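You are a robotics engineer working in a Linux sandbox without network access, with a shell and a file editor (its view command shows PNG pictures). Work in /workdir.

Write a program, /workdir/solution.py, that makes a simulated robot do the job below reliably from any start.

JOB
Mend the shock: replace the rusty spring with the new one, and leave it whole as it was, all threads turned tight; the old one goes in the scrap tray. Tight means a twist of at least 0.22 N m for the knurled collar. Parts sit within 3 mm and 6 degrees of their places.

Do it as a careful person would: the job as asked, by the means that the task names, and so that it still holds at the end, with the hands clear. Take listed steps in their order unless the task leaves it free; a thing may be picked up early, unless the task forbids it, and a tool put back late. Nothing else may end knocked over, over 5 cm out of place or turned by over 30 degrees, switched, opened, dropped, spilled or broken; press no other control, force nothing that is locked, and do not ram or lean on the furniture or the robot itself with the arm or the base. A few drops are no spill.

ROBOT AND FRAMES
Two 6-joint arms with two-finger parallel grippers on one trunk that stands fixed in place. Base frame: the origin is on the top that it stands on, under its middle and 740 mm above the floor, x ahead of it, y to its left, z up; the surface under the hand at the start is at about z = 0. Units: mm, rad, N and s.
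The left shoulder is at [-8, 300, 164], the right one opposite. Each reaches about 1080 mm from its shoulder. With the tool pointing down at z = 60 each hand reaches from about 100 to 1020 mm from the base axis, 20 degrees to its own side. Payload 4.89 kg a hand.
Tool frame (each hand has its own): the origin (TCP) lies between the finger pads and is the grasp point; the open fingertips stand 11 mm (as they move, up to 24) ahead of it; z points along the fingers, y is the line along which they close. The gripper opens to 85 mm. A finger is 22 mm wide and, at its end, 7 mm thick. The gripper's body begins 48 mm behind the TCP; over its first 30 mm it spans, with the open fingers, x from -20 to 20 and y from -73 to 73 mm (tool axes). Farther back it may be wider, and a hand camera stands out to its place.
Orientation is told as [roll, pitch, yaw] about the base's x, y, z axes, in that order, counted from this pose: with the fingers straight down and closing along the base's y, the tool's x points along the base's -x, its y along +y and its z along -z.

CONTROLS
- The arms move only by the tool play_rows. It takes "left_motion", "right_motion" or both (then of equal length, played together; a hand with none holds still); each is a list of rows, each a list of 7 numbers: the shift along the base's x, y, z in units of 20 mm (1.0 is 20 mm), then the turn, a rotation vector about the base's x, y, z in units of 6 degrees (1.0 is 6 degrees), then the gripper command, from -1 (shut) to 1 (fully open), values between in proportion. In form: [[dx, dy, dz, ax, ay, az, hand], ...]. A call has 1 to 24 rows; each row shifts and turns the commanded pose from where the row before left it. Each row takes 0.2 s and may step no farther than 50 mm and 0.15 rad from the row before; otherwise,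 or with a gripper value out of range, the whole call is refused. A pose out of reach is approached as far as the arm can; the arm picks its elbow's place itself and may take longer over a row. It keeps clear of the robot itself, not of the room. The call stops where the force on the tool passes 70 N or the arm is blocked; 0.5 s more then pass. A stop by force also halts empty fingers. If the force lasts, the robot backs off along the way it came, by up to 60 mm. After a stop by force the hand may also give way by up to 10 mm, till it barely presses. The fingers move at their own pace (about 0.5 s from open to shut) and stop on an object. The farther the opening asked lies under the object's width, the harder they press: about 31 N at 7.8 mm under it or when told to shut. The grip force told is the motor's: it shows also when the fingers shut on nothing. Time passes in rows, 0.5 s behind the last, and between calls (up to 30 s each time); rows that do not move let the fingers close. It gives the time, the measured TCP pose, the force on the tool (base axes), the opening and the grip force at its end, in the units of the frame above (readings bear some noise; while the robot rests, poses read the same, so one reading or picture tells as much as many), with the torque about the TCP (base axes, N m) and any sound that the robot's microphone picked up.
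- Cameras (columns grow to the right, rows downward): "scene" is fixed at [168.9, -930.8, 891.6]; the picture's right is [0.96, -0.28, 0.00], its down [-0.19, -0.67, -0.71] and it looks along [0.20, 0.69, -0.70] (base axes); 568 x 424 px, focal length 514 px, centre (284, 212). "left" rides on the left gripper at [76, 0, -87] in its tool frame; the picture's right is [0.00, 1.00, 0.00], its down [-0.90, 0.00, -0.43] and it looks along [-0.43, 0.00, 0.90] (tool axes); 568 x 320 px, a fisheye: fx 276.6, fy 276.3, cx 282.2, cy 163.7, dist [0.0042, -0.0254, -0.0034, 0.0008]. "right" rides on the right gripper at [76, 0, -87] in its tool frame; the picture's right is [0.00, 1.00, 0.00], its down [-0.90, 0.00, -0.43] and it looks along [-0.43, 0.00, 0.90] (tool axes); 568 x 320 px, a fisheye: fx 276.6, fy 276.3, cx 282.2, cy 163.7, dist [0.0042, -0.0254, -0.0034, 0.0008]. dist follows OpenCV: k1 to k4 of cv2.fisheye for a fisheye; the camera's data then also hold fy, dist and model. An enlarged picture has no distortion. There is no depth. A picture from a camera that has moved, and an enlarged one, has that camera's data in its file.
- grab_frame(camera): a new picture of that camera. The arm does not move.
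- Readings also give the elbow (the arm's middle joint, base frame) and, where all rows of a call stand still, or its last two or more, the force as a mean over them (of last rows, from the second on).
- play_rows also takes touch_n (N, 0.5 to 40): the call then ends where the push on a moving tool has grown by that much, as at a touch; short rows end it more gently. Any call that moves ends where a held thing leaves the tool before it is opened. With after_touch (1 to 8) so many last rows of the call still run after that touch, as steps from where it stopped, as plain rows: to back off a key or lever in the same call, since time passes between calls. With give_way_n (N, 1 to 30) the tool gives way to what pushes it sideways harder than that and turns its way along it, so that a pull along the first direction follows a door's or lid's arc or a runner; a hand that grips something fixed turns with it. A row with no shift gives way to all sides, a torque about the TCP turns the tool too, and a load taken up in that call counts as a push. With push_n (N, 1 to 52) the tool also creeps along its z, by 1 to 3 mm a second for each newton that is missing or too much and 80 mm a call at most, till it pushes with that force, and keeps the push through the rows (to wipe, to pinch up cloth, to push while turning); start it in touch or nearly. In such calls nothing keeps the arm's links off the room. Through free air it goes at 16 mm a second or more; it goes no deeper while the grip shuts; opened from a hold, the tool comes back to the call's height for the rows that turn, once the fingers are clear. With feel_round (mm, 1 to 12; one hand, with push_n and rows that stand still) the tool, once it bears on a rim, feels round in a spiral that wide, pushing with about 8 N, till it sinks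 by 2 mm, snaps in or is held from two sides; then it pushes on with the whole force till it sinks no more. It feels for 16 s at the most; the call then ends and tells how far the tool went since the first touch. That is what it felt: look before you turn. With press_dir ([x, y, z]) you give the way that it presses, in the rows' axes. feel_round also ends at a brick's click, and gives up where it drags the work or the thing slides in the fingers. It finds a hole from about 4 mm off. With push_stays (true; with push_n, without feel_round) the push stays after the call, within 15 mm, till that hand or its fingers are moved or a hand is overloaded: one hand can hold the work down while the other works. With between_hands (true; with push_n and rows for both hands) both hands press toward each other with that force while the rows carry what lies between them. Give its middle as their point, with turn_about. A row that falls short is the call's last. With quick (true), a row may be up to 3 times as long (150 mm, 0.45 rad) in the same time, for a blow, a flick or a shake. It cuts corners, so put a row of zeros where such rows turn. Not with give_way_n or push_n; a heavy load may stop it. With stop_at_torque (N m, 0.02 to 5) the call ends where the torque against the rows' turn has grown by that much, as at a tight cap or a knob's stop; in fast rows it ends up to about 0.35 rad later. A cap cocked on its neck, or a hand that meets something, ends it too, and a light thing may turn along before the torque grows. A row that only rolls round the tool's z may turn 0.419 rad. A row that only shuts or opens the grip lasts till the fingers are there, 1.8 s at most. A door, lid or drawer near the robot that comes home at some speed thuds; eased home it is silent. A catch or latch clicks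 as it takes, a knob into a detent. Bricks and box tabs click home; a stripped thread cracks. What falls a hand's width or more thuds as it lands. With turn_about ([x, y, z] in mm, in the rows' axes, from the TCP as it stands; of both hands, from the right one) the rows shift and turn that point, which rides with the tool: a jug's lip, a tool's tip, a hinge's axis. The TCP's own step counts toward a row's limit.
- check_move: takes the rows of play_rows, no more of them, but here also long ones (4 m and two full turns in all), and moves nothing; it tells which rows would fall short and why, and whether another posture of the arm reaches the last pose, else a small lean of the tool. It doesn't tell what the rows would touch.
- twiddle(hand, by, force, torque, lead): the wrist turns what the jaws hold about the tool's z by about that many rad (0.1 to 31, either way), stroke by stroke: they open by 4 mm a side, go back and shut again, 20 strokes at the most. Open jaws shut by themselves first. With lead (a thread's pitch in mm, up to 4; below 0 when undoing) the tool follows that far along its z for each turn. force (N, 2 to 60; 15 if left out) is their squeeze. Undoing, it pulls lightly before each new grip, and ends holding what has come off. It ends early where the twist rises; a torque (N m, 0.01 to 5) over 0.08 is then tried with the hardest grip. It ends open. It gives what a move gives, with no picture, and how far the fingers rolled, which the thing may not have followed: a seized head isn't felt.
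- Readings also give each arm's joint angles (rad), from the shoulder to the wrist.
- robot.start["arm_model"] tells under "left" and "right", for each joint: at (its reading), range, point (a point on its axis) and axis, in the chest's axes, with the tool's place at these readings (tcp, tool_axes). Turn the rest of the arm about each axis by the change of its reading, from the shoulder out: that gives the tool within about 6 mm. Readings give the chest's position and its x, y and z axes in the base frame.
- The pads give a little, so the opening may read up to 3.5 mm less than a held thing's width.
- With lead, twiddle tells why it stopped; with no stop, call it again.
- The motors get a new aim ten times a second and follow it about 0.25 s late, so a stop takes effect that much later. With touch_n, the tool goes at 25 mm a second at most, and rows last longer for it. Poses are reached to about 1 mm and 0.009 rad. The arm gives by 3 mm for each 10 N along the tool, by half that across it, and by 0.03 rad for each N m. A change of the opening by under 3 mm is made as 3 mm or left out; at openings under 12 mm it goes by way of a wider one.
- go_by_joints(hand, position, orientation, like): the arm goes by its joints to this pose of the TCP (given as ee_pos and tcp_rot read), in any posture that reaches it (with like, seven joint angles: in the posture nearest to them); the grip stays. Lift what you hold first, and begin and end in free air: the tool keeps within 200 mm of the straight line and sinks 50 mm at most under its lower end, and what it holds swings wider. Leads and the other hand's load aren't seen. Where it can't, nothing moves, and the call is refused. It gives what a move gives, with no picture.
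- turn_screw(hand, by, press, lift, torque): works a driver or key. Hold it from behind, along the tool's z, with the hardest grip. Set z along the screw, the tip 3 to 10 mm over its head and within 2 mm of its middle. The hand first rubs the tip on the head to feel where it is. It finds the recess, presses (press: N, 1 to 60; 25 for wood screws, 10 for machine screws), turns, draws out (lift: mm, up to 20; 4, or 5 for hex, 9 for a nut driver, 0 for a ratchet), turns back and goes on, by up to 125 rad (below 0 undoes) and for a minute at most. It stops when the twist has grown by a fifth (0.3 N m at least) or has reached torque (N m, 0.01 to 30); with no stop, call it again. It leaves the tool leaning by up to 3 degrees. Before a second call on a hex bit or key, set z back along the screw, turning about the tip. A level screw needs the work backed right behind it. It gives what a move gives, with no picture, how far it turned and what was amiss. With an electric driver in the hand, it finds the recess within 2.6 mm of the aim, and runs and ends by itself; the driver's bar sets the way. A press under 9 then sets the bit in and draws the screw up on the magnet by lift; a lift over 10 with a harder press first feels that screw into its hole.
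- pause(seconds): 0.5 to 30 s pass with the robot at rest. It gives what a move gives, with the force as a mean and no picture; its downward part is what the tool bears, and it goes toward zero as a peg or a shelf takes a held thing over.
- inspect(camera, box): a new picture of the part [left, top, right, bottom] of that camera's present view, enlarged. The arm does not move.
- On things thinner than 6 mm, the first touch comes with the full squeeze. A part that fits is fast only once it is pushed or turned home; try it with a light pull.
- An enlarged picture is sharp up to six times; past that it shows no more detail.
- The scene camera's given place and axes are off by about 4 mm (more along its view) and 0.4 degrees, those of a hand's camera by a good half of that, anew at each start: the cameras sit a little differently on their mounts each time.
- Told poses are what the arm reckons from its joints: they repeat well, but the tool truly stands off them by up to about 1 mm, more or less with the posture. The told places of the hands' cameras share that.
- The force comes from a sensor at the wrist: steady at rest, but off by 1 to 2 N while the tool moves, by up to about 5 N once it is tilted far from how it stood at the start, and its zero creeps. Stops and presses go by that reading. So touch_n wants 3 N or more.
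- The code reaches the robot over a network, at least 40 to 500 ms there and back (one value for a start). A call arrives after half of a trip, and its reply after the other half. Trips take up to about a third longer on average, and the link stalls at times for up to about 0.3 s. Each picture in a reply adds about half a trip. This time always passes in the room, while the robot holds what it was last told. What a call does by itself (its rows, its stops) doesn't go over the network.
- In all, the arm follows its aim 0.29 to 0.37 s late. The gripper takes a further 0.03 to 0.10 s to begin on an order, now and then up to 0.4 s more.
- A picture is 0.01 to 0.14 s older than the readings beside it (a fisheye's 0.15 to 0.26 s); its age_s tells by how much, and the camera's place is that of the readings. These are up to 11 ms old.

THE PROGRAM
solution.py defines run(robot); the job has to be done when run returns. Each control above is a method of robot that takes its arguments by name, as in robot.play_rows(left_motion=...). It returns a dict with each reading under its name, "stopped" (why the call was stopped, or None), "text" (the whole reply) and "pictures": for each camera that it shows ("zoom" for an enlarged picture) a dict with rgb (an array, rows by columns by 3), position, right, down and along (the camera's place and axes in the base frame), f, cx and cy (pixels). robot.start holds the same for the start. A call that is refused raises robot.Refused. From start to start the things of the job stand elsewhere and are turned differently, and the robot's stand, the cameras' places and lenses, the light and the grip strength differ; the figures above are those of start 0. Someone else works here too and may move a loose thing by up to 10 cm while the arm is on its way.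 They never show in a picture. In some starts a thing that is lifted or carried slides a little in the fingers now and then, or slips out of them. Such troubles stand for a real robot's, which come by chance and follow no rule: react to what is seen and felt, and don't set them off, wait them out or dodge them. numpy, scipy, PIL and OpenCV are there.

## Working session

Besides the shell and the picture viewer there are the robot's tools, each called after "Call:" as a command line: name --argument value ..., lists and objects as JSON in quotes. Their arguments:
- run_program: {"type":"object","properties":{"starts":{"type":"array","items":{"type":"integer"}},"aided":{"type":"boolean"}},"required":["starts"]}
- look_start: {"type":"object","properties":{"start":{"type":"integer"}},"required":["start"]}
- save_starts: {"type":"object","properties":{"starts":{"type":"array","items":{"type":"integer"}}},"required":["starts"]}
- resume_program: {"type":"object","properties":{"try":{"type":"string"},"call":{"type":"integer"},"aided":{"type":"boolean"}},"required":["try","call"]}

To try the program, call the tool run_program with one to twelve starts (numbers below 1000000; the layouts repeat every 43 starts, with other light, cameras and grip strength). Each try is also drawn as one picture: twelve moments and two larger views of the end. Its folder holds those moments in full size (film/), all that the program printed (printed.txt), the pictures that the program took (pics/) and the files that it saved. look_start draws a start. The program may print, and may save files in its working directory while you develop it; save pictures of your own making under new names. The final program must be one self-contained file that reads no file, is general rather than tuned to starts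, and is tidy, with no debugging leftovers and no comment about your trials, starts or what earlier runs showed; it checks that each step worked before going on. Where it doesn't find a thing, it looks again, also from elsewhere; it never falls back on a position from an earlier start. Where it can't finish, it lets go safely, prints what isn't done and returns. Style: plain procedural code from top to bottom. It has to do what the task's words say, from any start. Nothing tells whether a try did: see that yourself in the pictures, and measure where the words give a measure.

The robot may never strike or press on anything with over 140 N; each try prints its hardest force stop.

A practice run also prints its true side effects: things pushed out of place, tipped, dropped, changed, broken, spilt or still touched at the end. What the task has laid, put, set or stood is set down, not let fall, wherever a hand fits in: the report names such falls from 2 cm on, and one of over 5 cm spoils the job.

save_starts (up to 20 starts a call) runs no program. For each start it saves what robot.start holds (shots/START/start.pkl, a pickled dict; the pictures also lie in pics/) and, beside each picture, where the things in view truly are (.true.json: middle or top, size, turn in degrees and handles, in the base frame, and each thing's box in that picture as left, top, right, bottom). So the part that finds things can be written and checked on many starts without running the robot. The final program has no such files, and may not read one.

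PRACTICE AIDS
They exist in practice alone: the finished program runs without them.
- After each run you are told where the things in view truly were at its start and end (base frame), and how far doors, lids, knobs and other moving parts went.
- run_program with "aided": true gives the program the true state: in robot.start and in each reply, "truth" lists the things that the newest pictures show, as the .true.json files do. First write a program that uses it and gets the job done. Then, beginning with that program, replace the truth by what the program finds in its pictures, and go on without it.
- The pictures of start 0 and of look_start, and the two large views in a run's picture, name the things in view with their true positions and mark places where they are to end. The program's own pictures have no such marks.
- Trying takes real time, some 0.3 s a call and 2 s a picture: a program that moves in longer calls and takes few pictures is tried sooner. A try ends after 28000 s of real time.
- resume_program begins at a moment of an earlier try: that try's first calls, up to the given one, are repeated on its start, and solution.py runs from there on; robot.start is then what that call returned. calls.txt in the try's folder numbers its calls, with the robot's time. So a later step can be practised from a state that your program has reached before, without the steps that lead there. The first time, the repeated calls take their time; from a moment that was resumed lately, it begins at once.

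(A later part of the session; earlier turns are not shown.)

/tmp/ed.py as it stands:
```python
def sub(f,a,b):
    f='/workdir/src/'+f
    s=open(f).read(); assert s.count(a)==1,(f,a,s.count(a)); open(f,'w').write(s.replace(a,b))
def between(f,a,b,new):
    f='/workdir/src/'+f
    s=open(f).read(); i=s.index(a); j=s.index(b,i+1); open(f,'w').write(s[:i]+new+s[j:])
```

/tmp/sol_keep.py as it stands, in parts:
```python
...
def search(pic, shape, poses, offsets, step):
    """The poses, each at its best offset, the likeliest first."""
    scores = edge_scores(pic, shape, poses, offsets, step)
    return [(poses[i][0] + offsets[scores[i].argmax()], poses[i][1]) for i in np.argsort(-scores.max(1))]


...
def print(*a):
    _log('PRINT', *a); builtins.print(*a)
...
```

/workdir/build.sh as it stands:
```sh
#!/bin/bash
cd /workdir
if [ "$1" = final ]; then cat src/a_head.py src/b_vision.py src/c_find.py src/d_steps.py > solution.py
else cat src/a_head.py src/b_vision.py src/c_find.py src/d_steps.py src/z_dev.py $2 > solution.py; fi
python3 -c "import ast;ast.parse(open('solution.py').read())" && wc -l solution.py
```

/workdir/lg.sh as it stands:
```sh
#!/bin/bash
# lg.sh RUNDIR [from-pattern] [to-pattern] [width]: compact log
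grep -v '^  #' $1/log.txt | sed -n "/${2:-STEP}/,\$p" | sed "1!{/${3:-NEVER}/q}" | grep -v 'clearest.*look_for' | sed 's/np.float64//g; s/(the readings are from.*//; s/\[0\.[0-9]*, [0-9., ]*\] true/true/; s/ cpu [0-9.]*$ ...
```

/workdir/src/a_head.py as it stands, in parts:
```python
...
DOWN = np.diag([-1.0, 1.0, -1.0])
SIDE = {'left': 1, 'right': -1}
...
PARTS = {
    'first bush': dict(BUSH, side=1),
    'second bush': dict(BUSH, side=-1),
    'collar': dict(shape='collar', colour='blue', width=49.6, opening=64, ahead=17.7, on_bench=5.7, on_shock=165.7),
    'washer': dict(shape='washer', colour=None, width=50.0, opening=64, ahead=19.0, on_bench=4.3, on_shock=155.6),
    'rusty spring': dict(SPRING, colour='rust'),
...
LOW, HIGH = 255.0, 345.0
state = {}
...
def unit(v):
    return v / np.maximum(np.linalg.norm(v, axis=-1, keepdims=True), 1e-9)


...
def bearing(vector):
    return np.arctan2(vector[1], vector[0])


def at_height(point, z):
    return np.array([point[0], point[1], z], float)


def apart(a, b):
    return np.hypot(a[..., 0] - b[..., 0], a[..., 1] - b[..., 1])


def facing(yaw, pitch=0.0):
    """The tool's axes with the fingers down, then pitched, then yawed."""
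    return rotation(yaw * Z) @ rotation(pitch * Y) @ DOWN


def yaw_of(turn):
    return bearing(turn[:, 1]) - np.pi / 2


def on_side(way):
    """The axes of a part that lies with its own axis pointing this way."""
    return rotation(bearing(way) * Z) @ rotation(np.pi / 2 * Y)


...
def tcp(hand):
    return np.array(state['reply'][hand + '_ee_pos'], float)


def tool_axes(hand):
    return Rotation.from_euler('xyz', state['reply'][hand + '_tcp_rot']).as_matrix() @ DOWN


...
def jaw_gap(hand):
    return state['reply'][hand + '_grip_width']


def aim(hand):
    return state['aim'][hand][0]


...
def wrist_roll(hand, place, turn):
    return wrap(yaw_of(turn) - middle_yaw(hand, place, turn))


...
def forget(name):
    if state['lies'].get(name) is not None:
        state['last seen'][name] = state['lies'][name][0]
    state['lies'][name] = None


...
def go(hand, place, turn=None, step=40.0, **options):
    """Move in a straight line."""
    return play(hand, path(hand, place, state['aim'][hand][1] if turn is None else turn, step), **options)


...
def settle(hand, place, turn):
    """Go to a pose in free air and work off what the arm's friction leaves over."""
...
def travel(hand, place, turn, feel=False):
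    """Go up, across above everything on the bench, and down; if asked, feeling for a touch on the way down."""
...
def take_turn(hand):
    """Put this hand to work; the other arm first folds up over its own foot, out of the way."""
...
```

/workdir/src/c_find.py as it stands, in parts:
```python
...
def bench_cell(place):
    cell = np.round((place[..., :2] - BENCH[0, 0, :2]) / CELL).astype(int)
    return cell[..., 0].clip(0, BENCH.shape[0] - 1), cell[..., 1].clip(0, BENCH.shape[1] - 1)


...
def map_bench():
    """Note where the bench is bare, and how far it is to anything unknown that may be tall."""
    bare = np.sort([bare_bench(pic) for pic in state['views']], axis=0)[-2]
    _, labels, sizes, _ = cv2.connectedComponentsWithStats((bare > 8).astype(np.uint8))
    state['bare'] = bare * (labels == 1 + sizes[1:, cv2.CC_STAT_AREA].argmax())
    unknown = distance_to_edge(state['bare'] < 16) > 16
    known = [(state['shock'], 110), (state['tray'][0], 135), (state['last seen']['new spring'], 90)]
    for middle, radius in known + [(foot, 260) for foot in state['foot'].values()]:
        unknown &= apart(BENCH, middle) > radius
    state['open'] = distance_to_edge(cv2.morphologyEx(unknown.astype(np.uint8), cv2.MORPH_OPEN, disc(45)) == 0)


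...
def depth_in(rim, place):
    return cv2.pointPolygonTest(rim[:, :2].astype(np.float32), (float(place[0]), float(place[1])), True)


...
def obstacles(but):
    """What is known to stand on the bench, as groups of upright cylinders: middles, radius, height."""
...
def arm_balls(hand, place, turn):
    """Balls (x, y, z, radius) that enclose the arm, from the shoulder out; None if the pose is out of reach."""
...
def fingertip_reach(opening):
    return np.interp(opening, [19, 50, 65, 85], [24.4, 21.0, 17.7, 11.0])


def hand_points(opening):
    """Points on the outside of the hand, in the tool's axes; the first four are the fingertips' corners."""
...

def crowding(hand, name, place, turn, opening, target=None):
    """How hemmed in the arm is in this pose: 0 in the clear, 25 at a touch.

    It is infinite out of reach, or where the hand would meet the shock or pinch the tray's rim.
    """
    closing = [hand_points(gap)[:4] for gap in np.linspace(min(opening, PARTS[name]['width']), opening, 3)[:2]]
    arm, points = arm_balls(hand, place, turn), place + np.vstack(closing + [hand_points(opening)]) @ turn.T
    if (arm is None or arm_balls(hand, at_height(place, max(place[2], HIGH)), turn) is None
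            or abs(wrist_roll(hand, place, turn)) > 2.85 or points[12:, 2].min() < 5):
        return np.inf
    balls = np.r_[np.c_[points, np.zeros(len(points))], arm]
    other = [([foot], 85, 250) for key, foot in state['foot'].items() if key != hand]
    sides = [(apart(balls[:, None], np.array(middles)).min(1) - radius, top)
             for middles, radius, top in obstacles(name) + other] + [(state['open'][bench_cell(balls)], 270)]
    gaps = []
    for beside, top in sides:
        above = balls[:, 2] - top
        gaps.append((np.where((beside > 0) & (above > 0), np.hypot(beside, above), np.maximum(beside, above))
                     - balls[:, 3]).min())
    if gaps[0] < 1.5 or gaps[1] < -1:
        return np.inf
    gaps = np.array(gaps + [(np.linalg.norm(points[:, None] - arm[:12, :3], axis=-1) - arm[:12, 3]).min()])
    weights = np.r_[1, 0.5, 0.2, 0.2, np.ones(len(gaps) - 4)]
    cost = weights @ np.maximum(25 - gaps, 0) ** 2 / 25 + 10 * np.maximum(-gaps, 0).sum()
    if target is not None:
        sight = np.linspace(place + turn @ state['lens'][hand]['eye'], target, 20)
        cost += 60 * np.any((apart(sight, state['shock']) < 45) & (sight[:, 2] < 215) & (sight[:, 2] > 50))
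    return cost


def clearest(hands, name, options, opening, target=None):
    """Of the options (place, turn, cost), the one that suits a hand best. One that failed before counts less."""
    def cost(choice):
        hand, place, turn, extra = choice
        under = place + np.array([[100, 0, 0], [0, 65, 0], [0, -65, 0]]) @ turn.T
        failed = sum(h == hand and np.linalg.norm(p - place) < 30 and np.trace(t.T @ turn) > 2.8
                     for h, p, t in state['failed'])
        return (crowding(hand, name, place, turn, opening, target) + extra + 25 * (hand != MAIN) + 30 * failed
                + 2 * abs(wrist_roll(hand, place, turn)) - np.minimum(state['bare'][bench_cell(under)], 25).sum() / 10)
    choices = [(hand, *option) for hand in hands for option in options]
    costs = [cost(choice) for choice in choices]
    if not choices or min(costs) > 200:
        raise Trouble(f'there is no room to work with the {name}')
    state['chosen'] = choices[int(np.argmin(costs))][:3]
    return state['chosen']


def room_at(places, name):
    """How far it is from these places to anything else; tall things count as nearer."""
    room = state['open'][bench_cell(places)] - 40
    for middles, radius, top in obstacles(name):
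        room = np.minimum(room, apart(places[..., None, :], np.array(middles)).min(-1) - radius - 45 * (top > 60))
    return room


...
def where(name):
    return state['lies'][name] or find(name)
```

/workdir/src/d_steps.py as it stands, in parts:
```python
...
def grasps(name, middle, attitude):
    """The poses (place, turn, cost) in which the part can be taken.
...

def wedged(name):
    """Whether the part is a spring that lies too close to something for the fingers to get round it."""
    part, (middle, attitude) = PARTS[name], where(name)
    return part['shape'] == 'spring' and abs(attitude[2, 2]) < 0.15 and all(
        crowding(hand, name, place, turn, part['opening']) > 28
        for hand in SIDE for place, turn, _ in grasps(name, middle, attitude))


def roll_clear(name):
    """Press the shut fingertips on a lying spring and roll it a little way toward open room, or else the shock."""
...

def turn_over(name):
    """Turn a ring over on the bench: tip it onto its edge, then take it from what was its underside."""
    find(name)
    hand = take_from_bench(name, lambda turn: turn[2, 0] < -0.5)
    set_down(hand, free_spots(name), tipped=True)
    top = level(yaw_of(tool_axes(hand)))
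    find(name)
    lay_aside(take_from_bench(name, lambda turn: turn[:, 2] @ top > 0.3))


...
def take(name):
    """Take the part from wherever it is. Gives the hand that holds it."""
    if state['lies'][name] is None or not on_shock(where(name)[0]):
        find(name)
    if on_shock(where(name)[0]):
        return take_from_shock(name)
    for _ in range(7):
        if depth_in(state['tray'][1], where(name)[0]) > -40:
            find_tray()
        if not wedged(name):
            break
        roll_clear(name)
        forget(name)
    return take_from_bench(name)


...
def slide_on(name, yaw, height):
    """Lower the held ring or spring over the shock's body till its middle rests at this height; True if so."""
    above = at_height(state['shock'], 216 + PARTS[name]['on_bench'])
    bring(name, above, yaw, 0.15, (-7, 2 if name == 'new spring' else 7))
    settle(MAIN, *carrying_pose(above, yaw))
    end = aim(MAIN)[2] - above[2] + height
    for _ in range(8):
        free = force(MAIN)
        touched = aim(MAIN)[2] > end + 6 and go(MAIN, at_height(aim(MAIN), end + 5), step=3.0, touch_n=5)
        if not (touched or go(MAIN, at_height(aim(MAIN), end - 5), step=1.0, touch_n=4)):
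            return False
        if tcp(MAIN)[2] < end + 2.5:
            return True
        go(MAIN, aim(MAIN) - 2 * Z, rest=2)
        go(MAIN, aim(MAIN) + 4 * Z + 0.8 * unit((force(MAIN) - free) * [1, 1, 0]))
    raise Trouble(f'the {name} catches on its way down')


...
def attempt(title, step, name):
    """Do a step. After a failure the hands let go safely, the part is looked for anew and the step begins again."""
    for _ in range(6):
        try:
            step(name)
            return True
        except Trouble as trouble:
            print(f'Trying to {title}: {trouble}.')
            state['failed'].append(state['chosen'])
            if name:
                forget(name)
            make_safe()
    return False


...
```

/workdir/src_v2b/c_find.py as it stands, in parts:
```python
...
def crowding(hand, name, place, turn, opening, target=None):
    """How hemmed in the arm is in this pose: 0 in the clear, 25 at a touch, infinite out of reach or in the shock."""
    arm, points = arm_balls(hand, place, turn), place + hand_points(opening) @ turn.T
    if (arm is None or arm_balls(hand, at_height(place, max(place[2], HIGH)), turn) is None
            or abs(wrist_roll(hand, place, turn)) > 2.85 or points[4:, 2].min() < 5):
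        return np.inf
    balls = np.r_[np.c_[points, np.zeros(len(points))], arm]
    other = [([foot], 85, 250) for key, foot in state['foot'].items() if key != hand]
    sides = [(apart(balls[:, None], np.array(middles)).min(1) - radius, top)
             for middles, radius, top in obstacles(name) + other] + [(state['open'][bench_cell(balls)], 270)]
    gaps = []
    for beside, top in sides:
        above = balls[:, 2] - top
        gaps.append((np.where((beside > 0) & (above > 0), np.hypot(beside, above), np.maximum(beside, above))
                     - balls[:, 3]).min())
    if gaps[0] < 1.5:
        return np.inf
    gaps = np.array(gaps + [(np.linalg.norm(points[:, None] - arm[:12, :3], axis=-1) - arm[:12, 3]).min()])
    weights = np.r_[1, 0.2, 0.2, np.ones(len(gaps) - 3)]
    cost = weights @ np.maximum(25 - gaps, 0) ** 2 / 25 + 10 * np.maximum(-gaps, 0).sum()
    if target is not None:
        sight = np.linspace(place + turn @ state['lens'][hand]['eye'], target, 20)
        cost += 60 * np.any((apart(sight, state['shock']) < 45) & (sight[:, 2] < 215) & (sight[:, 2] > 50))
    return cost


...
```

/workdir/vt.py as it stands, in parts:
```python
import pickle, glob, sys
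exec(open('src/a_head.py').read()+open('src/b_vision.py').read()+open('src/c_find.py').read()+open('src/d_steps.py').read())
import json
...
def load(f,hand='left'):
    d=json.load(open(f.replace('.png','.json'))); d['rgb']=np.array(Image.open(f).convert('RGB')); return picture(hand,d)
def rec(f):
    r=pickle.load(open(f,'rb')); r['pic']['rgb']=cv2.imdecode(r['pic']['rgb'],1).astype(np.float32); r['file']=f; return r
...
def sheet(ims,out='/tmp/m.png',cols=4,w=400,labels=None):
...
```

```bash
cd /workdir && ./lg.sh runs/029_start20 'FORCED DROP new' 'STEP fit the washer' 220; grep -n -B3 'fell short' runs/029_start20/log.txt | cut -c1-330
```

```text
!!! FORCED DROP new spring [361.5,-69.2,344.7]
PRINT Trying to fit the new spring: the new spring slipped out of the fingers.
* look_for_perched new spring None [] true [([424,-303,24],-44,90)]
* look_on_shock new spring None true [([424,-303,24],-44,90)]
* colour_guesses new spring [[428,-300,0],[432,-240,0],[404,-356,0],[616,-212,0]]
* fit new spring [423,-303.5,25.1] ax [-0.696,-0.718,-0.005] ph -45 0.86 true [([424,-303,24],-44,90)]
* fit new spring [422.4,-303.1,25.4] ax [0.697,0.717,0.001] ph 135 0.92 true [([424,-303,24],-44,90)]
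* clearest new spring right [422.4,-303.1,37.4] yaw 45 pitch 0.00 crowd 0 from take_from_bench
* precheck [1.4,-0.2,0] [0.49]
* check_hold new spring inhand [-3.5,0,18.6] ax [-1,-0.005,-0.014] ph 94 world [424,-300.6,75.7] [0.94] true [([422,-302,80],-44,90)]
* clearest new spring right [253.2,-169.6,43.1] yaw 30 pitch 0.01 crowd 0 from set_down
* check_hold new spring inhand [-3.1,0,18.3] ax [-1,-0.005,-0.013] ph 93 world [255,-168.7,62.6] [0.93] true [([253,-170,67],-58,91)]
* clearest new spring right [253.5,-169.4,42.8] yaw 30 pitch 0.01 crowd 0 from set_down
* fit new spring [253.3,-169.9,25.6] ax [0.867,0.498,-0] ph 120 0.92 true [([253,-170,24],-60,90)]
* clearest new spring left [230.5,-183,35.9] yaw -150 pitch 0.55 crowd 0 from take_from_bench
* precheck [-0.2,-0.3,0] [0.94]
* check_hold new spring inhand [16.5,-0,23.7] ax [0.852,0.001,0.523] ph -161 world [253,-169.6,81.4] [0.93] true [([253,-169,81],-61,90)]
* clearest new spring left [256,-156.4,74] yaw -90 pitch -1.02 crowd 0 from set_down
PRINT Trying to fit the new spring: the new spring slipped out of the fingers.
* colour_guesses new spring [[136,-212,0],[80,-236,0],[160,-156,0],[616,-240,0]]
* fit new spring [114.3,-218,25.8] ax [-0.956,-0.292,-0.001] ph 107 0.86 true [([114,-218,24],107,90)]
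* fit new spring [114.3,-218,25.8] ax [-0.957,-0.291,-0.002] ph 107 0.94 true [([114,-218,24],107,90)]
* fit new spring [114.2,-217.9,25.6] ax [-0.957,-0.291,-0.002] ph 107 0.92 true [([114,-218,24],107,90)]
* clearest new spring left [86.9,-226.2,33.9] yaw -163 pitch 0.80 crowd 0 from take_from_bench
PRINT Trying to fit the new spring: the left hand fell short of its aim.
* fit new spring [113.9,-218,25.5] ax [-0.957,-0.291,-0.002] ph 107 0.92 true [([114,-218,24],107,90)]
* fit new spring [114,-217.9,25.6] ax [0.957,0.291,0.003] ph -72 0.90 true [([114,-218,24],107,90)]
* clearest new spring left [88.9,-225.5,35.8] yaw 16 pitch -0.55 crowd 0 from take_from_bench
PRINT Trying to fit the new spring: the left hand fell short of its aim.
* fit new spring [114.1,-217.9,25.7] ax [0.956,0.292,0.002] ph -72 0.90 true [([114,-218,24],107,90)]
* fit new spring [114.1,-217.9,25.7] ax [0.957,0.291,0.002] ph -72 0.90 true [([114,-218,24],107,90)]
* clearest new spring right [141.5,-209.6,34.1] yaw 16 pitch 0.80 crowd 0 from take_from_bench
* precheck [0.4,2.2,0] [0.49]
* check_hold new spring inhand [9.9,0,32.6] ax [-0.694,-0.004,-0.72] ph -118 world [112.2,-218.4,75.5] [0.92] true [([113,-219,81],108,90)]
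* clearest new spring right [292.3,-178.6,77.8] yaw -59 pitch -0.77 crowd 0 from set_down
* check_hold new spring inhand [11.9,-0,31.4] ax [-0.695,-0.004,-0.719] ph -118 world [298.7,-189.9,85.1] [0.9] true [([297,-188,87],73,1)]
* clearest new spring right [293.4,-180.5,78.3] yaw -59 pitch -0.77 crowd 0 from set_down
* fit new spring [296.6,-190.8,48.2] ax [0,0,1] ph -107 0.84 true [([297,-191,48],73,0)]
* clearest new spring left [296.6,-190.8,106.2] yaw -30 pitch 0.00 crowd 0 from take_from_bench
* precheck [0.2,0.2,0] [0.92]
PRINT Trying to fit the new spring: the new spring slipped out of the fingers.
* colour_guesses new spring [[184,-264,0],[184,-324,0],[192,-204,0],[612,-204,0]]
* fit new spring [182.8,-268.4,25.6] ax [0.048,-0.999,0.006] ph -177 0.86 true [([183,-269,24],3,90)]
* fit new spring [182.7,-269.3,25.6] ax [-0.049,0.999,-0.004] ph 2 0.93 true [([183,-269,24],3,90)]
* fit new spring [182.6,-268.9,25.8] ax [0.049,-0.999,0.003] ph -177 0.92 true [([183,-269,24],3,90)]
* clearest new spring left [181.2,-240.3,34.1] yaw -267 pitch 0.80 crowd 0 from take_from_bench
* precheck [-0.3,0,0] [0.94]
* check_hold new spring inhand [14.2,0,27.2] ax [0.696,-0.001,0.718] ph 79 world [181.8,-269.9,81.8] [0.91] true [([181,-270,81],3,90)]
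* clearest new spring left [295.6,-184.4,76.9] yaw -59 pitch -0.77 crowd 0 from set_down
* check_hold new spring inhand [15,-0,27.4] ax [0.698,-0.001,0.716] ph 79 world [299,-191.6,84.8] [0.92] true [([299,-192,84],-140,179)]
* clearest new spring left [295.8,-184.7,77.6] yaw -59 pitch -0.77 crowd 0 from set_down
* fit new spring [298.6,-193.3,48.6] ax [0,0,1] ph -139 0.88 true [([299,-193,48],-139,180)]
* clearest new spring left [298.6,-193.3,106.6] yaw -59 pitch 0.00 crowd 0 from take_from_bench
* precheck [-0.2,0.4,0] [0.91]
* check_hold new spring inhand [-1.3,0,57.4] ax [0.006,-0.005,-1] ph -100 world [347.6,-49.2,262.9] [0.9] true [([347,-50,262],93,180)]
* look_on_shock new spring [349.1,-50.4,105.4] ax [0,0,1] ph 92 true [([350,-51,104],93,180)]
STEP fit the washer call 426 t 791.8
359-* clearest new spring left [86.9, -226.2, 33.9] yaw -163 pitch 0.80 crowd 0 from take_from_bench cpu 0.0
360-  #287 527.7 l [113.1, -217.2, 345.7] [-0.002, 0.002, -1.047] F [0.1, 0.3, 0.4] Tz 0.02 w 68.4 0.0 
361-  #288 531.4 l [94.7, -223.8, 345.5] [-0.003, 0.562, -2.323] F [2.0, 0.8, 0.4] Tz 0.09 w 68.4 0.1 left hand out of reach, approached as far as the arm can: row 14 (row 14: the arm would meet the other arm; short by 1.0 mm and 0.052 rad)
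362:PRINT Trying to fit the new spring: the left hand fell short of its aim.
--
374-  #295 543.8 l [113.8, -217.0, 345.2] [0.0, 0.002, -1.042] F [-0.1, 0.7, 0.2] Tz 0.04 w 68.4 0.0 
375-  #296 547.5 l [88.2, -224.9, 345.1] [-0.003, -0.55, 0.3] F [1.4, 0.5, -0.4] Tz 0.04 w 68.4 0.0 
376-  #297 549.3 l [88.5, -225.5, 234.1] [-0.002, -0.551, 0.3] F [1.3, 0.4, 0.4] Tz 0.06 w 68.4 0.1 left hand out of reach, approached as far as the arm can: row 5 (row 5: the arm would meet the other arm; short by 4.0 mm and 0.0 rad)
377:PRINT Trying to fit the new spring: the left hand fell short of its aim.
```

```bash
cd /workdir && cat > /tmp/c.py <<'E'
exec(open('vt.py').read())
ims=[]
for run,name in (('runs/029_start17','new spring'),('runs/029_start19','first bush'),('runs/029_start22','first bush'),('runs/029_start20','rusty spring')):
    r=rec(sorted(glob.glob(run+'/view_*'))[-1])
    m=pickle.load(open(run+'/maps.pkl','rb'))
    im=np.dstack([np.clip(m['open'],0,120)*2,np.clip(m['bare'],0,60)*4,np.clip(m['open'],0,120)*2]).astype(np.uint8)
    im=cv2.resize(im,None,fx=2,fy=2,interpolation=cv2.INTER_NEAREST)
    state.update(m)
    for t in r['truth']:
        c=bench_cell(np.array(t['centre'],float)); cv2.circle(im,(int(c[1])*2,int(c[0])*2),4,(255,0,0),-1)
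        print(run[-7:],t['name'],t['centre'],t['size'] if t['name'] not in ('eye bush',) else '',t['yaw']) if t['name'] in ('leaflet','mallet') or 'leaf' in t['name'] or 'mallet' in t['name'] else None
    ims+= [r['pic']['rgb'], cv2.copyMakeBorder(im,115,115,0,0,0)]
sheet(ims,cols=4,w=450)
E
python3 /tmp/c.py
```

```text
Traceback (most recent call last):
  File "/tmp/c.py", line 10, in <module>
    c=bench_cell(np.array(t['centre'],float)); cv2.circle(im,(int(c[1])*2,int(c[0])*2),4,(255,0,0),-1)
                          ~^^^^^^^^^^
KeyError: 'centre'
```

View /tmp/m.png

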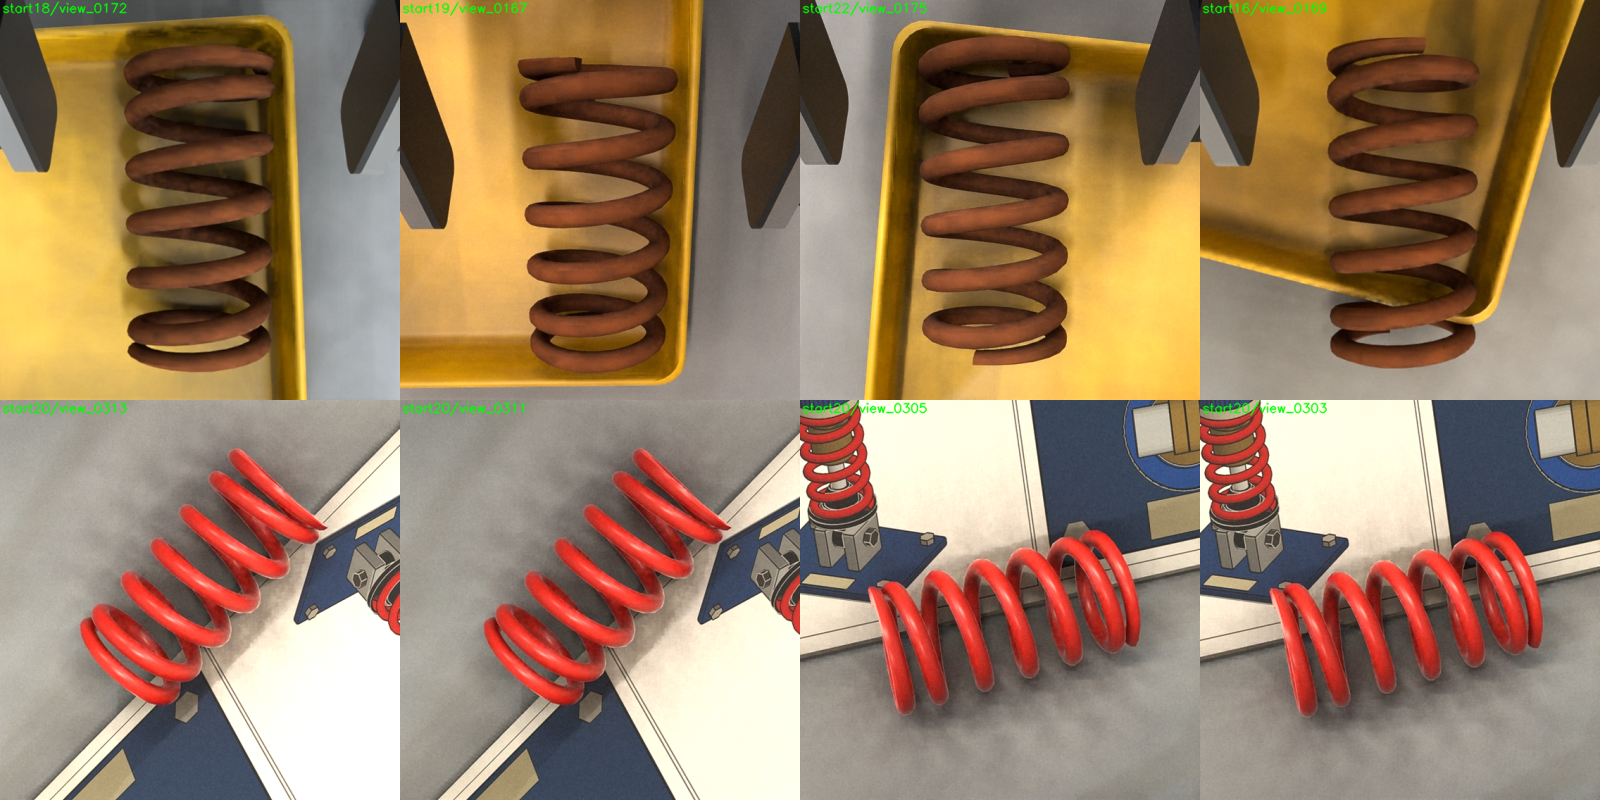

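```bash
cd /workdir && awk '/STEP see that/{f=1} f' runs/029_start20/log.txt | grep '^  #' | sed -n '5,36p' | cut -c1-170; ls runs/029_start20 | grep -v view_; ls runs/029_start20/film
```

```text
  #600 1099.1 l [428.0, 229.4, 345.4] [0.002, 0.005, -0.145] F [0.5, 0.1, 0.4] Tz 0.0 w 85.2 0.1 
  #601 grab_frame left
  #602 1101.0 l [380.9, 242.5, 255.1] [-0.005, 0.002, -0.007] F [0.8, 0.8, 0.9] Tz 0.01 w 0.0 27.5 
  #603 1102.8 l [380.7, 243.4, 139.0] [0.002, 0.0, -0.009] F [0.5, 0.3, 1.4] Tz 0.01 w 0.0 27.8 
  #604 1103.8 l [380.7, 242.9, 104.7] [0.002, 0.0, -0.009] F [0.4, 0.3, 1.5] Tz 0.02 w 0.0 27.5 
  #605 1104.9 l [380.6, 242.8, 103.7] [0.002, 0.0, -0.009] F [0.3, 0.0, 1.5] Tz 0.04 w 0.0 27.7 
  #606 1110.5 l [381.1, 243.1, 80.1] [0.002, -0.002, -0.009] F [0.9, 0.0, 1.6] Tz 0.03 w 0.0 27.5 
  #607 1112.5 l [380.9, 243.0, 77.0] [0.002, 0.0, -0.009] F [0.3, 0.3, 2.0] Tz 0.02 w 0.0 27.3 stopped in row 6 (left hand): TOUCH
  #608 1116.3 l [436.3, 243.7, 76.7] [0.002, 0.0, -0.009] F [0.1, 0.2, 1.2] Tz 0.03 w 0.0 28.0 
  #609 1117.7 l [436.3, 243.1, 122.1] [0.002, -0.002, -0.009] F [0.1, 0.0, 1.1] Tz 0.01 w 0.0 26.9 
  #610 1119.5 l [436.0, 243.8, 254.7] [-0.005, 0.002, -0.009] F [0.7, -0.1, 0.3] Tz 0.0 w 85.2 0.0 
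  #611 1121.9 l [388.8, 243.4, 254.5] [0.0, -0.002, -1.051] F [1.0, 0.1, 0.7] Tz 0.01 w 85.2 0.1 
  #612 1123.5 l [388.6, 243.2, 165.0] [-0.002, 0.0, -1.047] F [0.4, 0.3, 1.1] Tz 0.03 w 85.2 0.1 
  #613 inspect left
  #614 1126.1 l [388.5, 243.7, 255.0] [0.0, -0.003, -1.047] F [0.7, -0.1, 0.1] Tz 0.02 w 85.2 0.1 
  #615 1128.3 l [427.6, 230.3, 345.0] [-0.002, 0.002, -0.141] F [0.3, 0.3, 0.7] Tz 0.0 w 85.2 0.1 
  #616 grab_frame left
  #617 1130.1 l [388.1, 243.8, 255.3] [-0.003, 0.003, -0.002] F [0.8, -0.1, 0.6] Tz 0.02 w 0.0 27.3 
  #618 1131.9 l [387.1, 243.3, 138.5] [-0.002, 0.005, -0.003] F [0.6, 0.1, 0.8] Tz 0.05 w 0.0 27.5 
  #619 1133.0 l [388.1, 243.3, 104.0] [-0.002, 0.005, -0.003] F [0.5, -0.4, 1.5] Tz 0.03 w 0.0 27.3 
  #620 1138.6 l [388.0, 243.0, 79.6] [-0.003, 0.003, -0.003] F [0.4, 0.2, 1.0] Tz 0.01 w 0.0 27.4 
  #621 1140.4 l [388.0, 243.2, 76.0] [-0.003, 0.003, -0.003] F [0.6, 0.1, 1.5] Tz 0.02 w 0.0 28.0 stopped in row 6 (left hand): TOUCH
  #622 1144.1 l [443.8, 243.0, 76.2] [-0.002, 0.005, -0.003] F [0.4, 0.4, 1.2] Tz 0.02 w 0.0 27.9 
  #623 1145.5 l [443.5, 243.1, 121.0] [-0.003, 0.003, -0.003] F [0.7, 0.2, 0.6] Tz 0.0 w 0.0 27.1 
  #624 1147.2 l [443.1, 243.4, 254.9] [-0.004, -0.002, -0.004] F [0.7, -0.2, 1.1] Tz 0.0 w 85.2 0.1 
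  #625 1149.7 l [396.8, 243.7, 254.5] [-0.003, 0.003, -1.044] F [1.2, 0.0, 1.2] Tz -0.01 w 85.2 0.1 
  #626 1151.3 l [396.6, 243.7, 165.6] [-0.003, 0.005, -1.044] F [1.0, -0.3, 1.3] Tz 0.01 w 85.2 0.0 
  #627 inspect left
  #628 1153.8 l [396.3, 243.6, 255.2] [-0.002, 0.003, -1.044] F [1.1, 0.2, 0.7] Tz 0.01 w 85.2 0.0 
  #629 1156.0 l [427.1, 229.7, 345.5] [-0.005, 0.002, -0.145] F [0.4, 0.7, -0.2] Tz 0.03 w 85.2 0.0 
  #630 grab_frame left
  #631 1157.8 l [388.1, 243.0, 255.2] [0.0, 0.003, 0.0] F [0.8, -0.1, 0.9] Tz 0.04 w 0.0 26.3 
calls.txt
film
film.png
log.txt
maps.pkl
pics
printed.txt
solution.py
00_0s.png
01_49s.png
02_128s.png
03_206s.png
04_326s.png
05_621s.png
06_766s.png
07_1049s.png
08_1297s.png
09_1598s.png
10_2187s.png
11_2321s.png
```

```bash
cd /workdir && sed -i "s/for t in r\['truth'\]:/for t in r['truth']:\n        if 'centre' not in t: print(t); continue/" /tmp/c.py && python3 /tmp/c.py
```

```text
{'name': 'shock scrap', 'top': [421.0, 228.0, 4.0], 'size': [154.0, 124.0], 'yaw': -87.0}
start17 leaflet [721.0, -217.0, 133.0] [420.0, 193.0, 265.0] -99.0
{'name': 'shock scrap', 'top': [432.0, 132.0, 4.0], 'size': [154.0, 124.0], 'yaw': -91.0}
{'name': 'shock scrap', 'top': [429.0, 130.0, 4.0], 'size': [154.0, 124.0], 'yaw': -90.0}
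start22 wooden mallet [790.0, 350.0, 30.0] [307.0, 115.0, 61.0] -82.0
{'name': 'shock scrap', 'top': [426.0, 231.0, 4.0], 'size': [154.0, 124.0], 'yaw': -90.0}
start20 wooden mallet [790.0, 450.0, 30.0] [307.0, 115.0, 61.0] -82.0
```

View /tmp/m.png

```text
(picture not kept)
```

```bash
cd /workdir && cat > /tmp/d.py <<'E'
exec(open('vt.py').read())
cases=(('runs/029_start17','new spring',(596,-58.6,25.4),on_side(np.array([-.992,.127,0]))),
 ('runs/029_start19','first bush',(354,178.1,13.2),DOWN),
 ('runs/029_start22','first bush',(756,407.2,9.3),on_side(np.array([.265,.964,0]))),
 ('runs/029_start20','rusty spring',(397.5,243,29.6),on_side(Y)),
 ('runs/027_start18','rusty spring',(382,262,29),on_side(Y)))
for run,name,mid,att in cases:
    r=rec(sorted(glob.glob(run+'/view_*'))[-1] if '027' not in run else run+'/view_0172.pkl')
    state.update(pickle.load(open(run+'/maps.pkl','rb'))); state.update(r['state']);  state['failed']=[]
    mid=np.array(mid,float); state['lies'][name]=mid,att
    print(run,'shock',state['shock'].round(),'tray',state['tray'][0].round(),'depth',round(depth_in(state['tray'][1],mid),1),'open',state['open'][bench_cell(mid)],'wedged',wedged(name))
    L=sorted((round(crowding(h,name,p,t,PARTS[name]['opening'])),h[0],round(np.degrees(yaw_of(t))),round(float(np.arcsin(t[2,0])),2)) for h in SIDE for p,t,_ in grasps(name,mid,att) if np.isfinite(crowding(h,name,p,t,PARTS[name]['opening'])))
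    print('  ',L[:6])
E
python3 /tmp/d.py
```

```text
runs/029_start17 shock [349. -50. 195.] tray [421. 228.   0.] depth -234.7 open 8.0 wedged True
   [(610, 'l', -187, 0.0), (610, 'l', -7, 0.0), (610, 'r', -187, 0.0), (610, 'r', -7, 0.0), (806, 'r', -187, -0.55), (806, 'r', -7, 0.55)]
runs/029_start19 shock [ 350. -149.  195.] tray [432. 134.   0.] depth -14.0 open 408.66357 wedged False
   []
runs/029_start22 shock [ 351. -150.  195.] tray [432. 128.   0.] depth -327.5 open 5.6 wedged False
   [(225, 'l', -105, 0.55), (225, 'l', 75, -0.55), (311, 'l', -105, 0.3), (311, 'l', 75, -0.3), (328, 'l', -195, 0.3), (328, 'l', -15, -0.3)]
runs/029_start20 shock [350. -50. 195.] tray [428. 230.   0.] depth 33.5 open 294.81552 wedged True
   []
runs/027_start18 shock [350.  -1. 195.] tray [428. 276.   0.] depth 18.0 open 287.15048 wedged False
   [(7, 'l', -90, 0.55), (7, 'l', 90, -0.55), (7, 'l', 90, 0.8), (7, 'l', 90, 1.05), (8, 'l', -90, -0.55), (8, 'l', -90, 0.0)]
```

```bash
cd /workdir && rm -rf src_v2c && cp -r src src_v2c && cat /tmp/ed.py && cat > /tmp/e.py <<'E'
exec(open('/tmp/ed.py').read())
between('c_find.py', 'def crowding(', '    gaps = []\n', '''def crowding(hand, name, place, turn, opening, target=None):
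    """How hemmed in the arm is in this pose: 0 in the clear, 25 at a touch.

    It is infinite out of reach, or where the hand would meet the shock or have the tray's rim between its fingers.
    """
    arm, points = arm_balls(hand, place, turn), place + hand_points(opening) @ turn.T
    tips = (points[:2] + points[2:4]) / 2
    if (arm is None or arm_balls(hand, at_height(place, max(place[2], HIGH)), turn) is None
            or abs(wrist_roll(hand, place, turn)) > 2.85 or points[4:, 2].min() < 5
            or (points[:4, 2].min() < 38 and np.prod([depth_in(state['tray'][1], tip) for tip in tips]) < 0)):
        return np.inf
    balls = np.r_[np.c_[points, np.zeros(len(points))], arm]
    foot = next(foot for other, foot in state['foot'].items() if other != hand)
    folded_arm = [([foot], 85, 250), ([foot + 98 * np.array([-1, SIDE[hand], 0])], 75, 700)]
    sides = [(apart(balls[:, None], np.array(middles)).min(1) - radius, top)
             for middles, radius, top in obstacles(name) + folded_arm] + [(state['open'][bench_cell(balls)], 270)]
''')
sub('c_find.py', "if gaps[0] < 1.5 or gaps[1] < -1:", "if gaps[0] < 1.5:")
sub('c_find.py', "min(costs) > 200", "min(costs) > 900")
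between('d_steps.py', 'def wedged(', 'def turn_over(', '''def least_crowding(name, middle, attitude):
    return min(crowding(hand, name, place, turn, PARTS[name]['opening'])
               for hand in SIDE for place, turn, _ in grasps(name, middle, attitude))


def way_to_roll(name):
    """For a lying spring that is too close to something for the fingers, the way that leads to more room; else None."""
    middle, attitude = where(name)
    if PARTS[name]['shape'] != 'spring' or abs(attitude[2, 2]) > 0.15:
        return None
    across, along = unit(np.cross(attitude[:, 2], Z)), np.outer([-25, 0, 25], attitude[:, 2])
    way = max((across, -across), key=lambda way: min(room_at(middle + along + 32 * way, name).mean(), 15)
              - 0.05 * apart(middle + 32 * way, state['shock']))
    here, *there = (least_crowding(name, middle + shift * way, attitude) for shift in (0, 20, 40, 70))
    return way if here > 28 and min(there) < here / 2 else None


def roll(name, way):
    """Press the shut fingertips on a lying spring and roll it a little this way."""
    touch = where(name)[0] + PARTS[name]['width'] / 2 * Z - 9 * way
    options = [(touch - fingertip_reach(0) * turn[:, 2] - 11 * bool(lean) * way, turn, 20 * lean)
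               for side in (1, -1) for lean in (0, 0.3, 0.55) for turn in [facing(bearing(side * way), side * lean)]]
    hand, place, turn = clearest(SIDE, name, options, 0)
    take_turn(hand)
    state['opening'][hand] = 0
    travel(hand, place + 60 * Z, turn, feel=crowding(hand, name, place + 60 * Z, turn, 0) > 6)
    settle(hand, place + 25 * Z, turn)
    if go(hand, place - 10 * Z, step=1.0, touch_n=4):
        go(hand, aim(hand) - 1.5 * Z)
        go(hand, aim(hand) + 38 * way, step=3)
    go(hand, aim(hand) + 45 * Z, step=15)
    forget(name)


''')
sub('d_steps.py', '''        if not wedged(name):
            break
        roll_clear(name)
        forget(name)
''', '''        way = way_to_roll(name)
        if way is None:
            break
        roll(name, way)
''')
sub('d_steps.py', "    for _ in range(6):\n        try:\n            step(name)", "    for _ in range(8):\n        try:\n            step(name)")
E
python3 /tmp/e.py; grep -n 'roll\b' src/*.py | grep -v wrist_roll | head -20
```

```text
def sub(f,a,b):
    f='/workdir/src/'+f
    s=open(f).read(); assert s.count(a)==1,(f,a,s.count(a)); open(f,'w').write(s.replace(a,b))
def between(f,a,b,new):
    f='/workdir/src/'+f
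    s=open(f).read(); i=s.index(a); j=s.index(b,i+1); open(f,'w').write(s[:i]+new+s[j:])
src/b_vision.py:86:        w, u, v = np.roll(np.eye(3), -axis, axis=0)
src/c_find.py:107:    return np.linspace(corners, np.roll(corners, -1, axis=0), count, endpoint=False, axis=1).reshape(-1, 3)
src/c_find.py:472:        travel(hand, at_height(middle, LOW), facing(middle_yaw(hand, middle) + roll))
src/c_find.py:484:    for roll in (0.0, 1.5):
src/c_find.py:486:        travel(hand, at_height(state['shock'], HIGH), facing(middle_yaw(hand, state['shock']) + roll))
src/d_steps.py:213:def way_to_roll(name):
src/d_steps.py:225:def roll(name, way):
src/d_steps.py:226:    """Press the shut fingertips on a lying spring and roll it a little this way."""
src/d_steps.py:261:def wind_back(height, roll):
src/d_steps.py:262:    """With open jaws round the collar at this height, bring the wrist to this roll."""
src/d_steps.py:265:    turn = facing(middle_yaw(MAIN, place) + roll)
src/d_steps.py:333:        way = way_to_roll(name)
src/d_steps.py:336:        roll(name, way)
src/d_steps.py:460:    if not slide_on(name, middle_yaw(MAIN, state['shock']) + roll, PARTS[name]['on_shock']):
```

```bash
cd /workdir && sed -i 's/^def roll(name, way)/def roll_along(name, way)/; s/^        roll(name, way)/        roll_along(name, way)/' src/d_steps.py && sed -i "s/'wedged',wedged(name)/'roll',way_to_roll(name)/" /tmp/d.py && sed -i "s|^ ('runs/027_start18'| ('runs/027_start20','new spring',None,None),\n ('runs/027_start18'|; s|    mid=np.array(mid,float)|    if mid is None:\n        r=rec(run+'/view_0313.pkl'); state.update(r['state']); tr={t['name']:t for t in r['truth']}; mid=tr[name]['centre']; att=on_side(level(np.radians(tr[name]['yaw']+90)))\n    mid=np.array(mid,float)|" /tmp/d.py && python3 /tmp/d.py
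```

```text
runs/029_start17 shock [349. -50. 195.] tray [421. 228.   0.] depth -234.7 open 8.0 roll None
   [(610, 'l', -187, 0.0), (610, 'l', -7, 0.0), (610, 'r', -187, 0.0), (610, 'r', -7, 0.0), (806, 'r', -187, -0.55), (806, 'r', -7, 0.55)]
runs/029_start19 shock [ 350. -149.  195.] tray [432. 134.   0.] depth -14.0 open 408.66357 roll None
   [(41, 'r', -180, 0.96), (53, 'l', -165, 0.96), (53, 'r', -195, 0.96), (53, 'r', -165, 0.96), (219, 'l', 45, 0.96), (271, 'l', 0, 0.96)]
runs/029_start22 shock [ 351. -150.  195.] tray [432. 128.   0.] depth -327.5 open 5.6 roll None
   [(225, 'l', -105, 0.55), (225, 'l', 75, -0.55), (311, 'l', -105, 0.3), (311, 'l', 75, -0.3), (328, 'l', -195, 0.3), (328, 'l', -15, -0.3)]
runs/029_start20 shock [350. -50. 195.] tray [428. 230.   0.] depth 33.5 open 294.81552 roll [ 1.00000000e+00 -2.22044605e-16  0.00000000e+00]
   []Traceback (most recent call last):
  File "/tmp/d.py", line 9, in <module>
    r=rec(sorted(glob.glob(run+'/view_*'))[-1] if '027' not in run else run+'/view_0172.pkl')
  File "<string>", line 9, in rec
FileNotFoundError: [Errno 2] No such file or directory: 'runs/027_start20/view_0172.pkl'
```

```bash
cd /workdir && sed -i "s|if '027' not in run else run+'/view_0172.pkl')|if '027_start18' not in run else run+'/view_0172.pkl')|" /tmp/d.py && python3 /tmp/d.py | tail -4; ls src; cat > mkresume.py <<'E'
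# mkresume.py RUN VIEWCALL 'first step title' [last step title] [python after restore] -> src/x_resume.py (dev only)
exec(open('vt.py').read())
import base64, zlib, re
run,n,title=sys.argv[1],int(sys.argv[2]),sys.argv[3]
last=sys.argv[4] if len(sys.argv)>4 else title
extra=sys.argv[5] if len(sys.argv)>5 else 'pass'
r=rec(run+'/view_%04d.pkl'%n); s=int(re.search(r'start(\d+)',run).group(1))
class R: start=pickle.load(open('shots/%d/start.pkl'%s,'rb'))
begin(R)
state.update(pickle.load(open(run+'/maps.pkl','rb'))); state.update(r['state'])
for k,v in state['lies'].items():
    state['last seen'][k]=v[0] if v is not None else np.array(r['locals'].get('guess',r['locals'].get('middle',state['shock'])))
for h in SIDE: state['lens'][h]['rgb']=np.zeros(state['lens'][h]['rgb'].shape,np.uint8)
keep={k:v for k,v in state.items() if k not in ('robot','reply','views','aim')}
def plain(o):
    if isinstance(o,np.ndarray): return ('ND',o.tolist(),str(o.dtype))
    if isinstance(o,np.generic): return o.item()
    if isinstance(o,dict): return {k:plain(v) for k,v in o.items()}
    if isinstance(o,(list,tuple)): return type(o)(plain(v) for v in o)
    return o
blob=base64.b64encode(zlib.compress(pickle.dumps(plain(keep),2))).decode()
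open('src/x_resume.py','w').write('''

import base64, zlib
def _un(o):
    if isinstance(o, tuple) and len(o) == 3 and isinstance(o[0], str) and o[0] == 'ND': return np.array(o[1], o[2])
    if isinstance(o, dict): return {k: _un(v) for k, v in o.items()}
    if isinstance(o, (list, tuple)): return type(o)(_un(v) for v in o)
    return o
def begin(robot):
    state.update(_un(pickle.loads(zlib.decompress(base64.b64decode(%r)))))
    state.update(robot=robot, reply=robot.start, aim={})
    for hand in SIDE:
        state['aim'][hand] = (tcp(hand), tool_axes(hand)); state['opening'][hand] = 0 if state['held'][hand] else jaw_gap(hand)
    state['at work'] = {h for h in SIDE if tcp(h)[2] < 800}
    %s
_t = [s[0] for s in STEPS]
STEPS = STEPS[_t.index(%r):_t.index(%r) + 1]
'''%(blob,extra,title,last))
print(len(blob))
E
for s in 17 19 20 22; do ls runs/029_start$s/view_* | tail -1; done; grep -n -m1 -B6 'no room' runs/029_start17/log.txt | cut -c1-120; ls runs/029_start20/view_05* | tail -2
```

```text
runs/027_start20 shock [350. -50. 195.] tray [422. 228.   0.] depth -412.6 open 17.5752 roll [-0.94551858 -0.32556815  0.        ]
   [(413, 'r', -251, 0.55), (413, 'r', -71, -0.55), (504, 'r', -251, 0.0), (504, 'r', -71, 0.0), (584, 'r', -71, 1.05), (615, 'r', -251, -0.55)]
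runs/027_start18 shock [350.  -1. 195.] tray [428. 276.   0.] depth 18.0 open 287.15048 roll [ 1.00000000e+00 -2.22044605e-16  0.00000000e+00]
   []
a_head.py
b_vision.py
c_find.py
d_steps.py
x_drop.py
z_dev.py
runs/029_start17/view_0312.pkl
runs/029_start19/view_0524.pkl
runs/029_start20/view_1231.pkl
runs/029_start22/view_0541.pkl
346-  #277 inspect left
347-* fit_resting look_for new spring [596.4, -58.7, 25.4] ax [-0.992, 0.127, 0.002] ph 82 0.76 [0.49, 0.51, 0.69, 0.76,
348-* clearest new spring left [546.6, -29.9, 150.3] yaw -30 pitch -0.50 crowd 0 from look_for cpu 0.1
349-  #278 483.7 l [545.2, -29.6, 149.9] [0.0, -0.503, -0.525] F [-0.8, -0.5, -0.1] Tz 0.07 w 85.1 0.1 
350-  #279 inspect left
351-* fit_resting look_for new spring [595.9, -58.6, 25.7] ax [-0.992, 0.128, 0.002] ph 82 0.80 [0.46, 0.46, 0.6, 0.8, 0
352:PRINT Trying to fit the new spring: there is no room to work with the new spring.
runs/029_start20/view_0585.pkl
runs/029_start20/view_0598.pkl
```

```bash
cd /workdir && python3 mkresume.py runs/029_start17 279 'fit the new spring' && ./build.sh dev src/x_resume.py
```

```text
1034804
1820 solution.py
```

Call:
resume_program --try "029_start17" --call 279 --aided true

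```text
start 17: the program ran to its end; ended at 652 s after 92 calls; force stops 0; side effects: none; picture: runs/030_start17/film.png
truly, at the start (base frame, mm): new spring middle [493.0, -125.0, 48.0], turned -158.0 degrees; nylon washer middle [350.0, -50.0, 155.0], turned -90.0 degrees; knurled collar middle [350.0, -50.0, 166.0], turned -90.0 degrees; eye bush middle [350.0, -39.0, 195.0], turned 90.0 degrees; eye bush middle [350.0, -61.0, 195.0], turned 90.0 degrees; rusty spring middle [350.0, -50.0, 104.0], turned -90.0 degrees; shock scrap top [430.0, 230.0, 4.0], turned -90.0 degrees; scrap tray middle [430.0, 230.0, 18.0], turned -90.0 degrees; leaflet middle [692.0, -211.0, 133.0], turned -93.0 degrees
truly, at the end (base frame, mm): new spring middle [350.0, -50.0, 104.0], turned 90.0 degrees; nylon washer middle [484.0, 28.0, 5.0], turned -120.0 degrees; knurled collar middle [280.0, 84.0, 6.0], turned 64.0 degrees; eye bush middle [218.0, -122.0, 10.0], turned 30.0 degrees; eye bush middle [213.0, 8.0, 10.0], turned 45.0 degrees; rusty spring middle [423.0, 228.0, 52.0], turned -151.0 degrees; shock scrap top [421.0, 228.0, 4.0], turned -87.0 degrees
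The shock is mended and the rusty spring is in the scrap tray.
```

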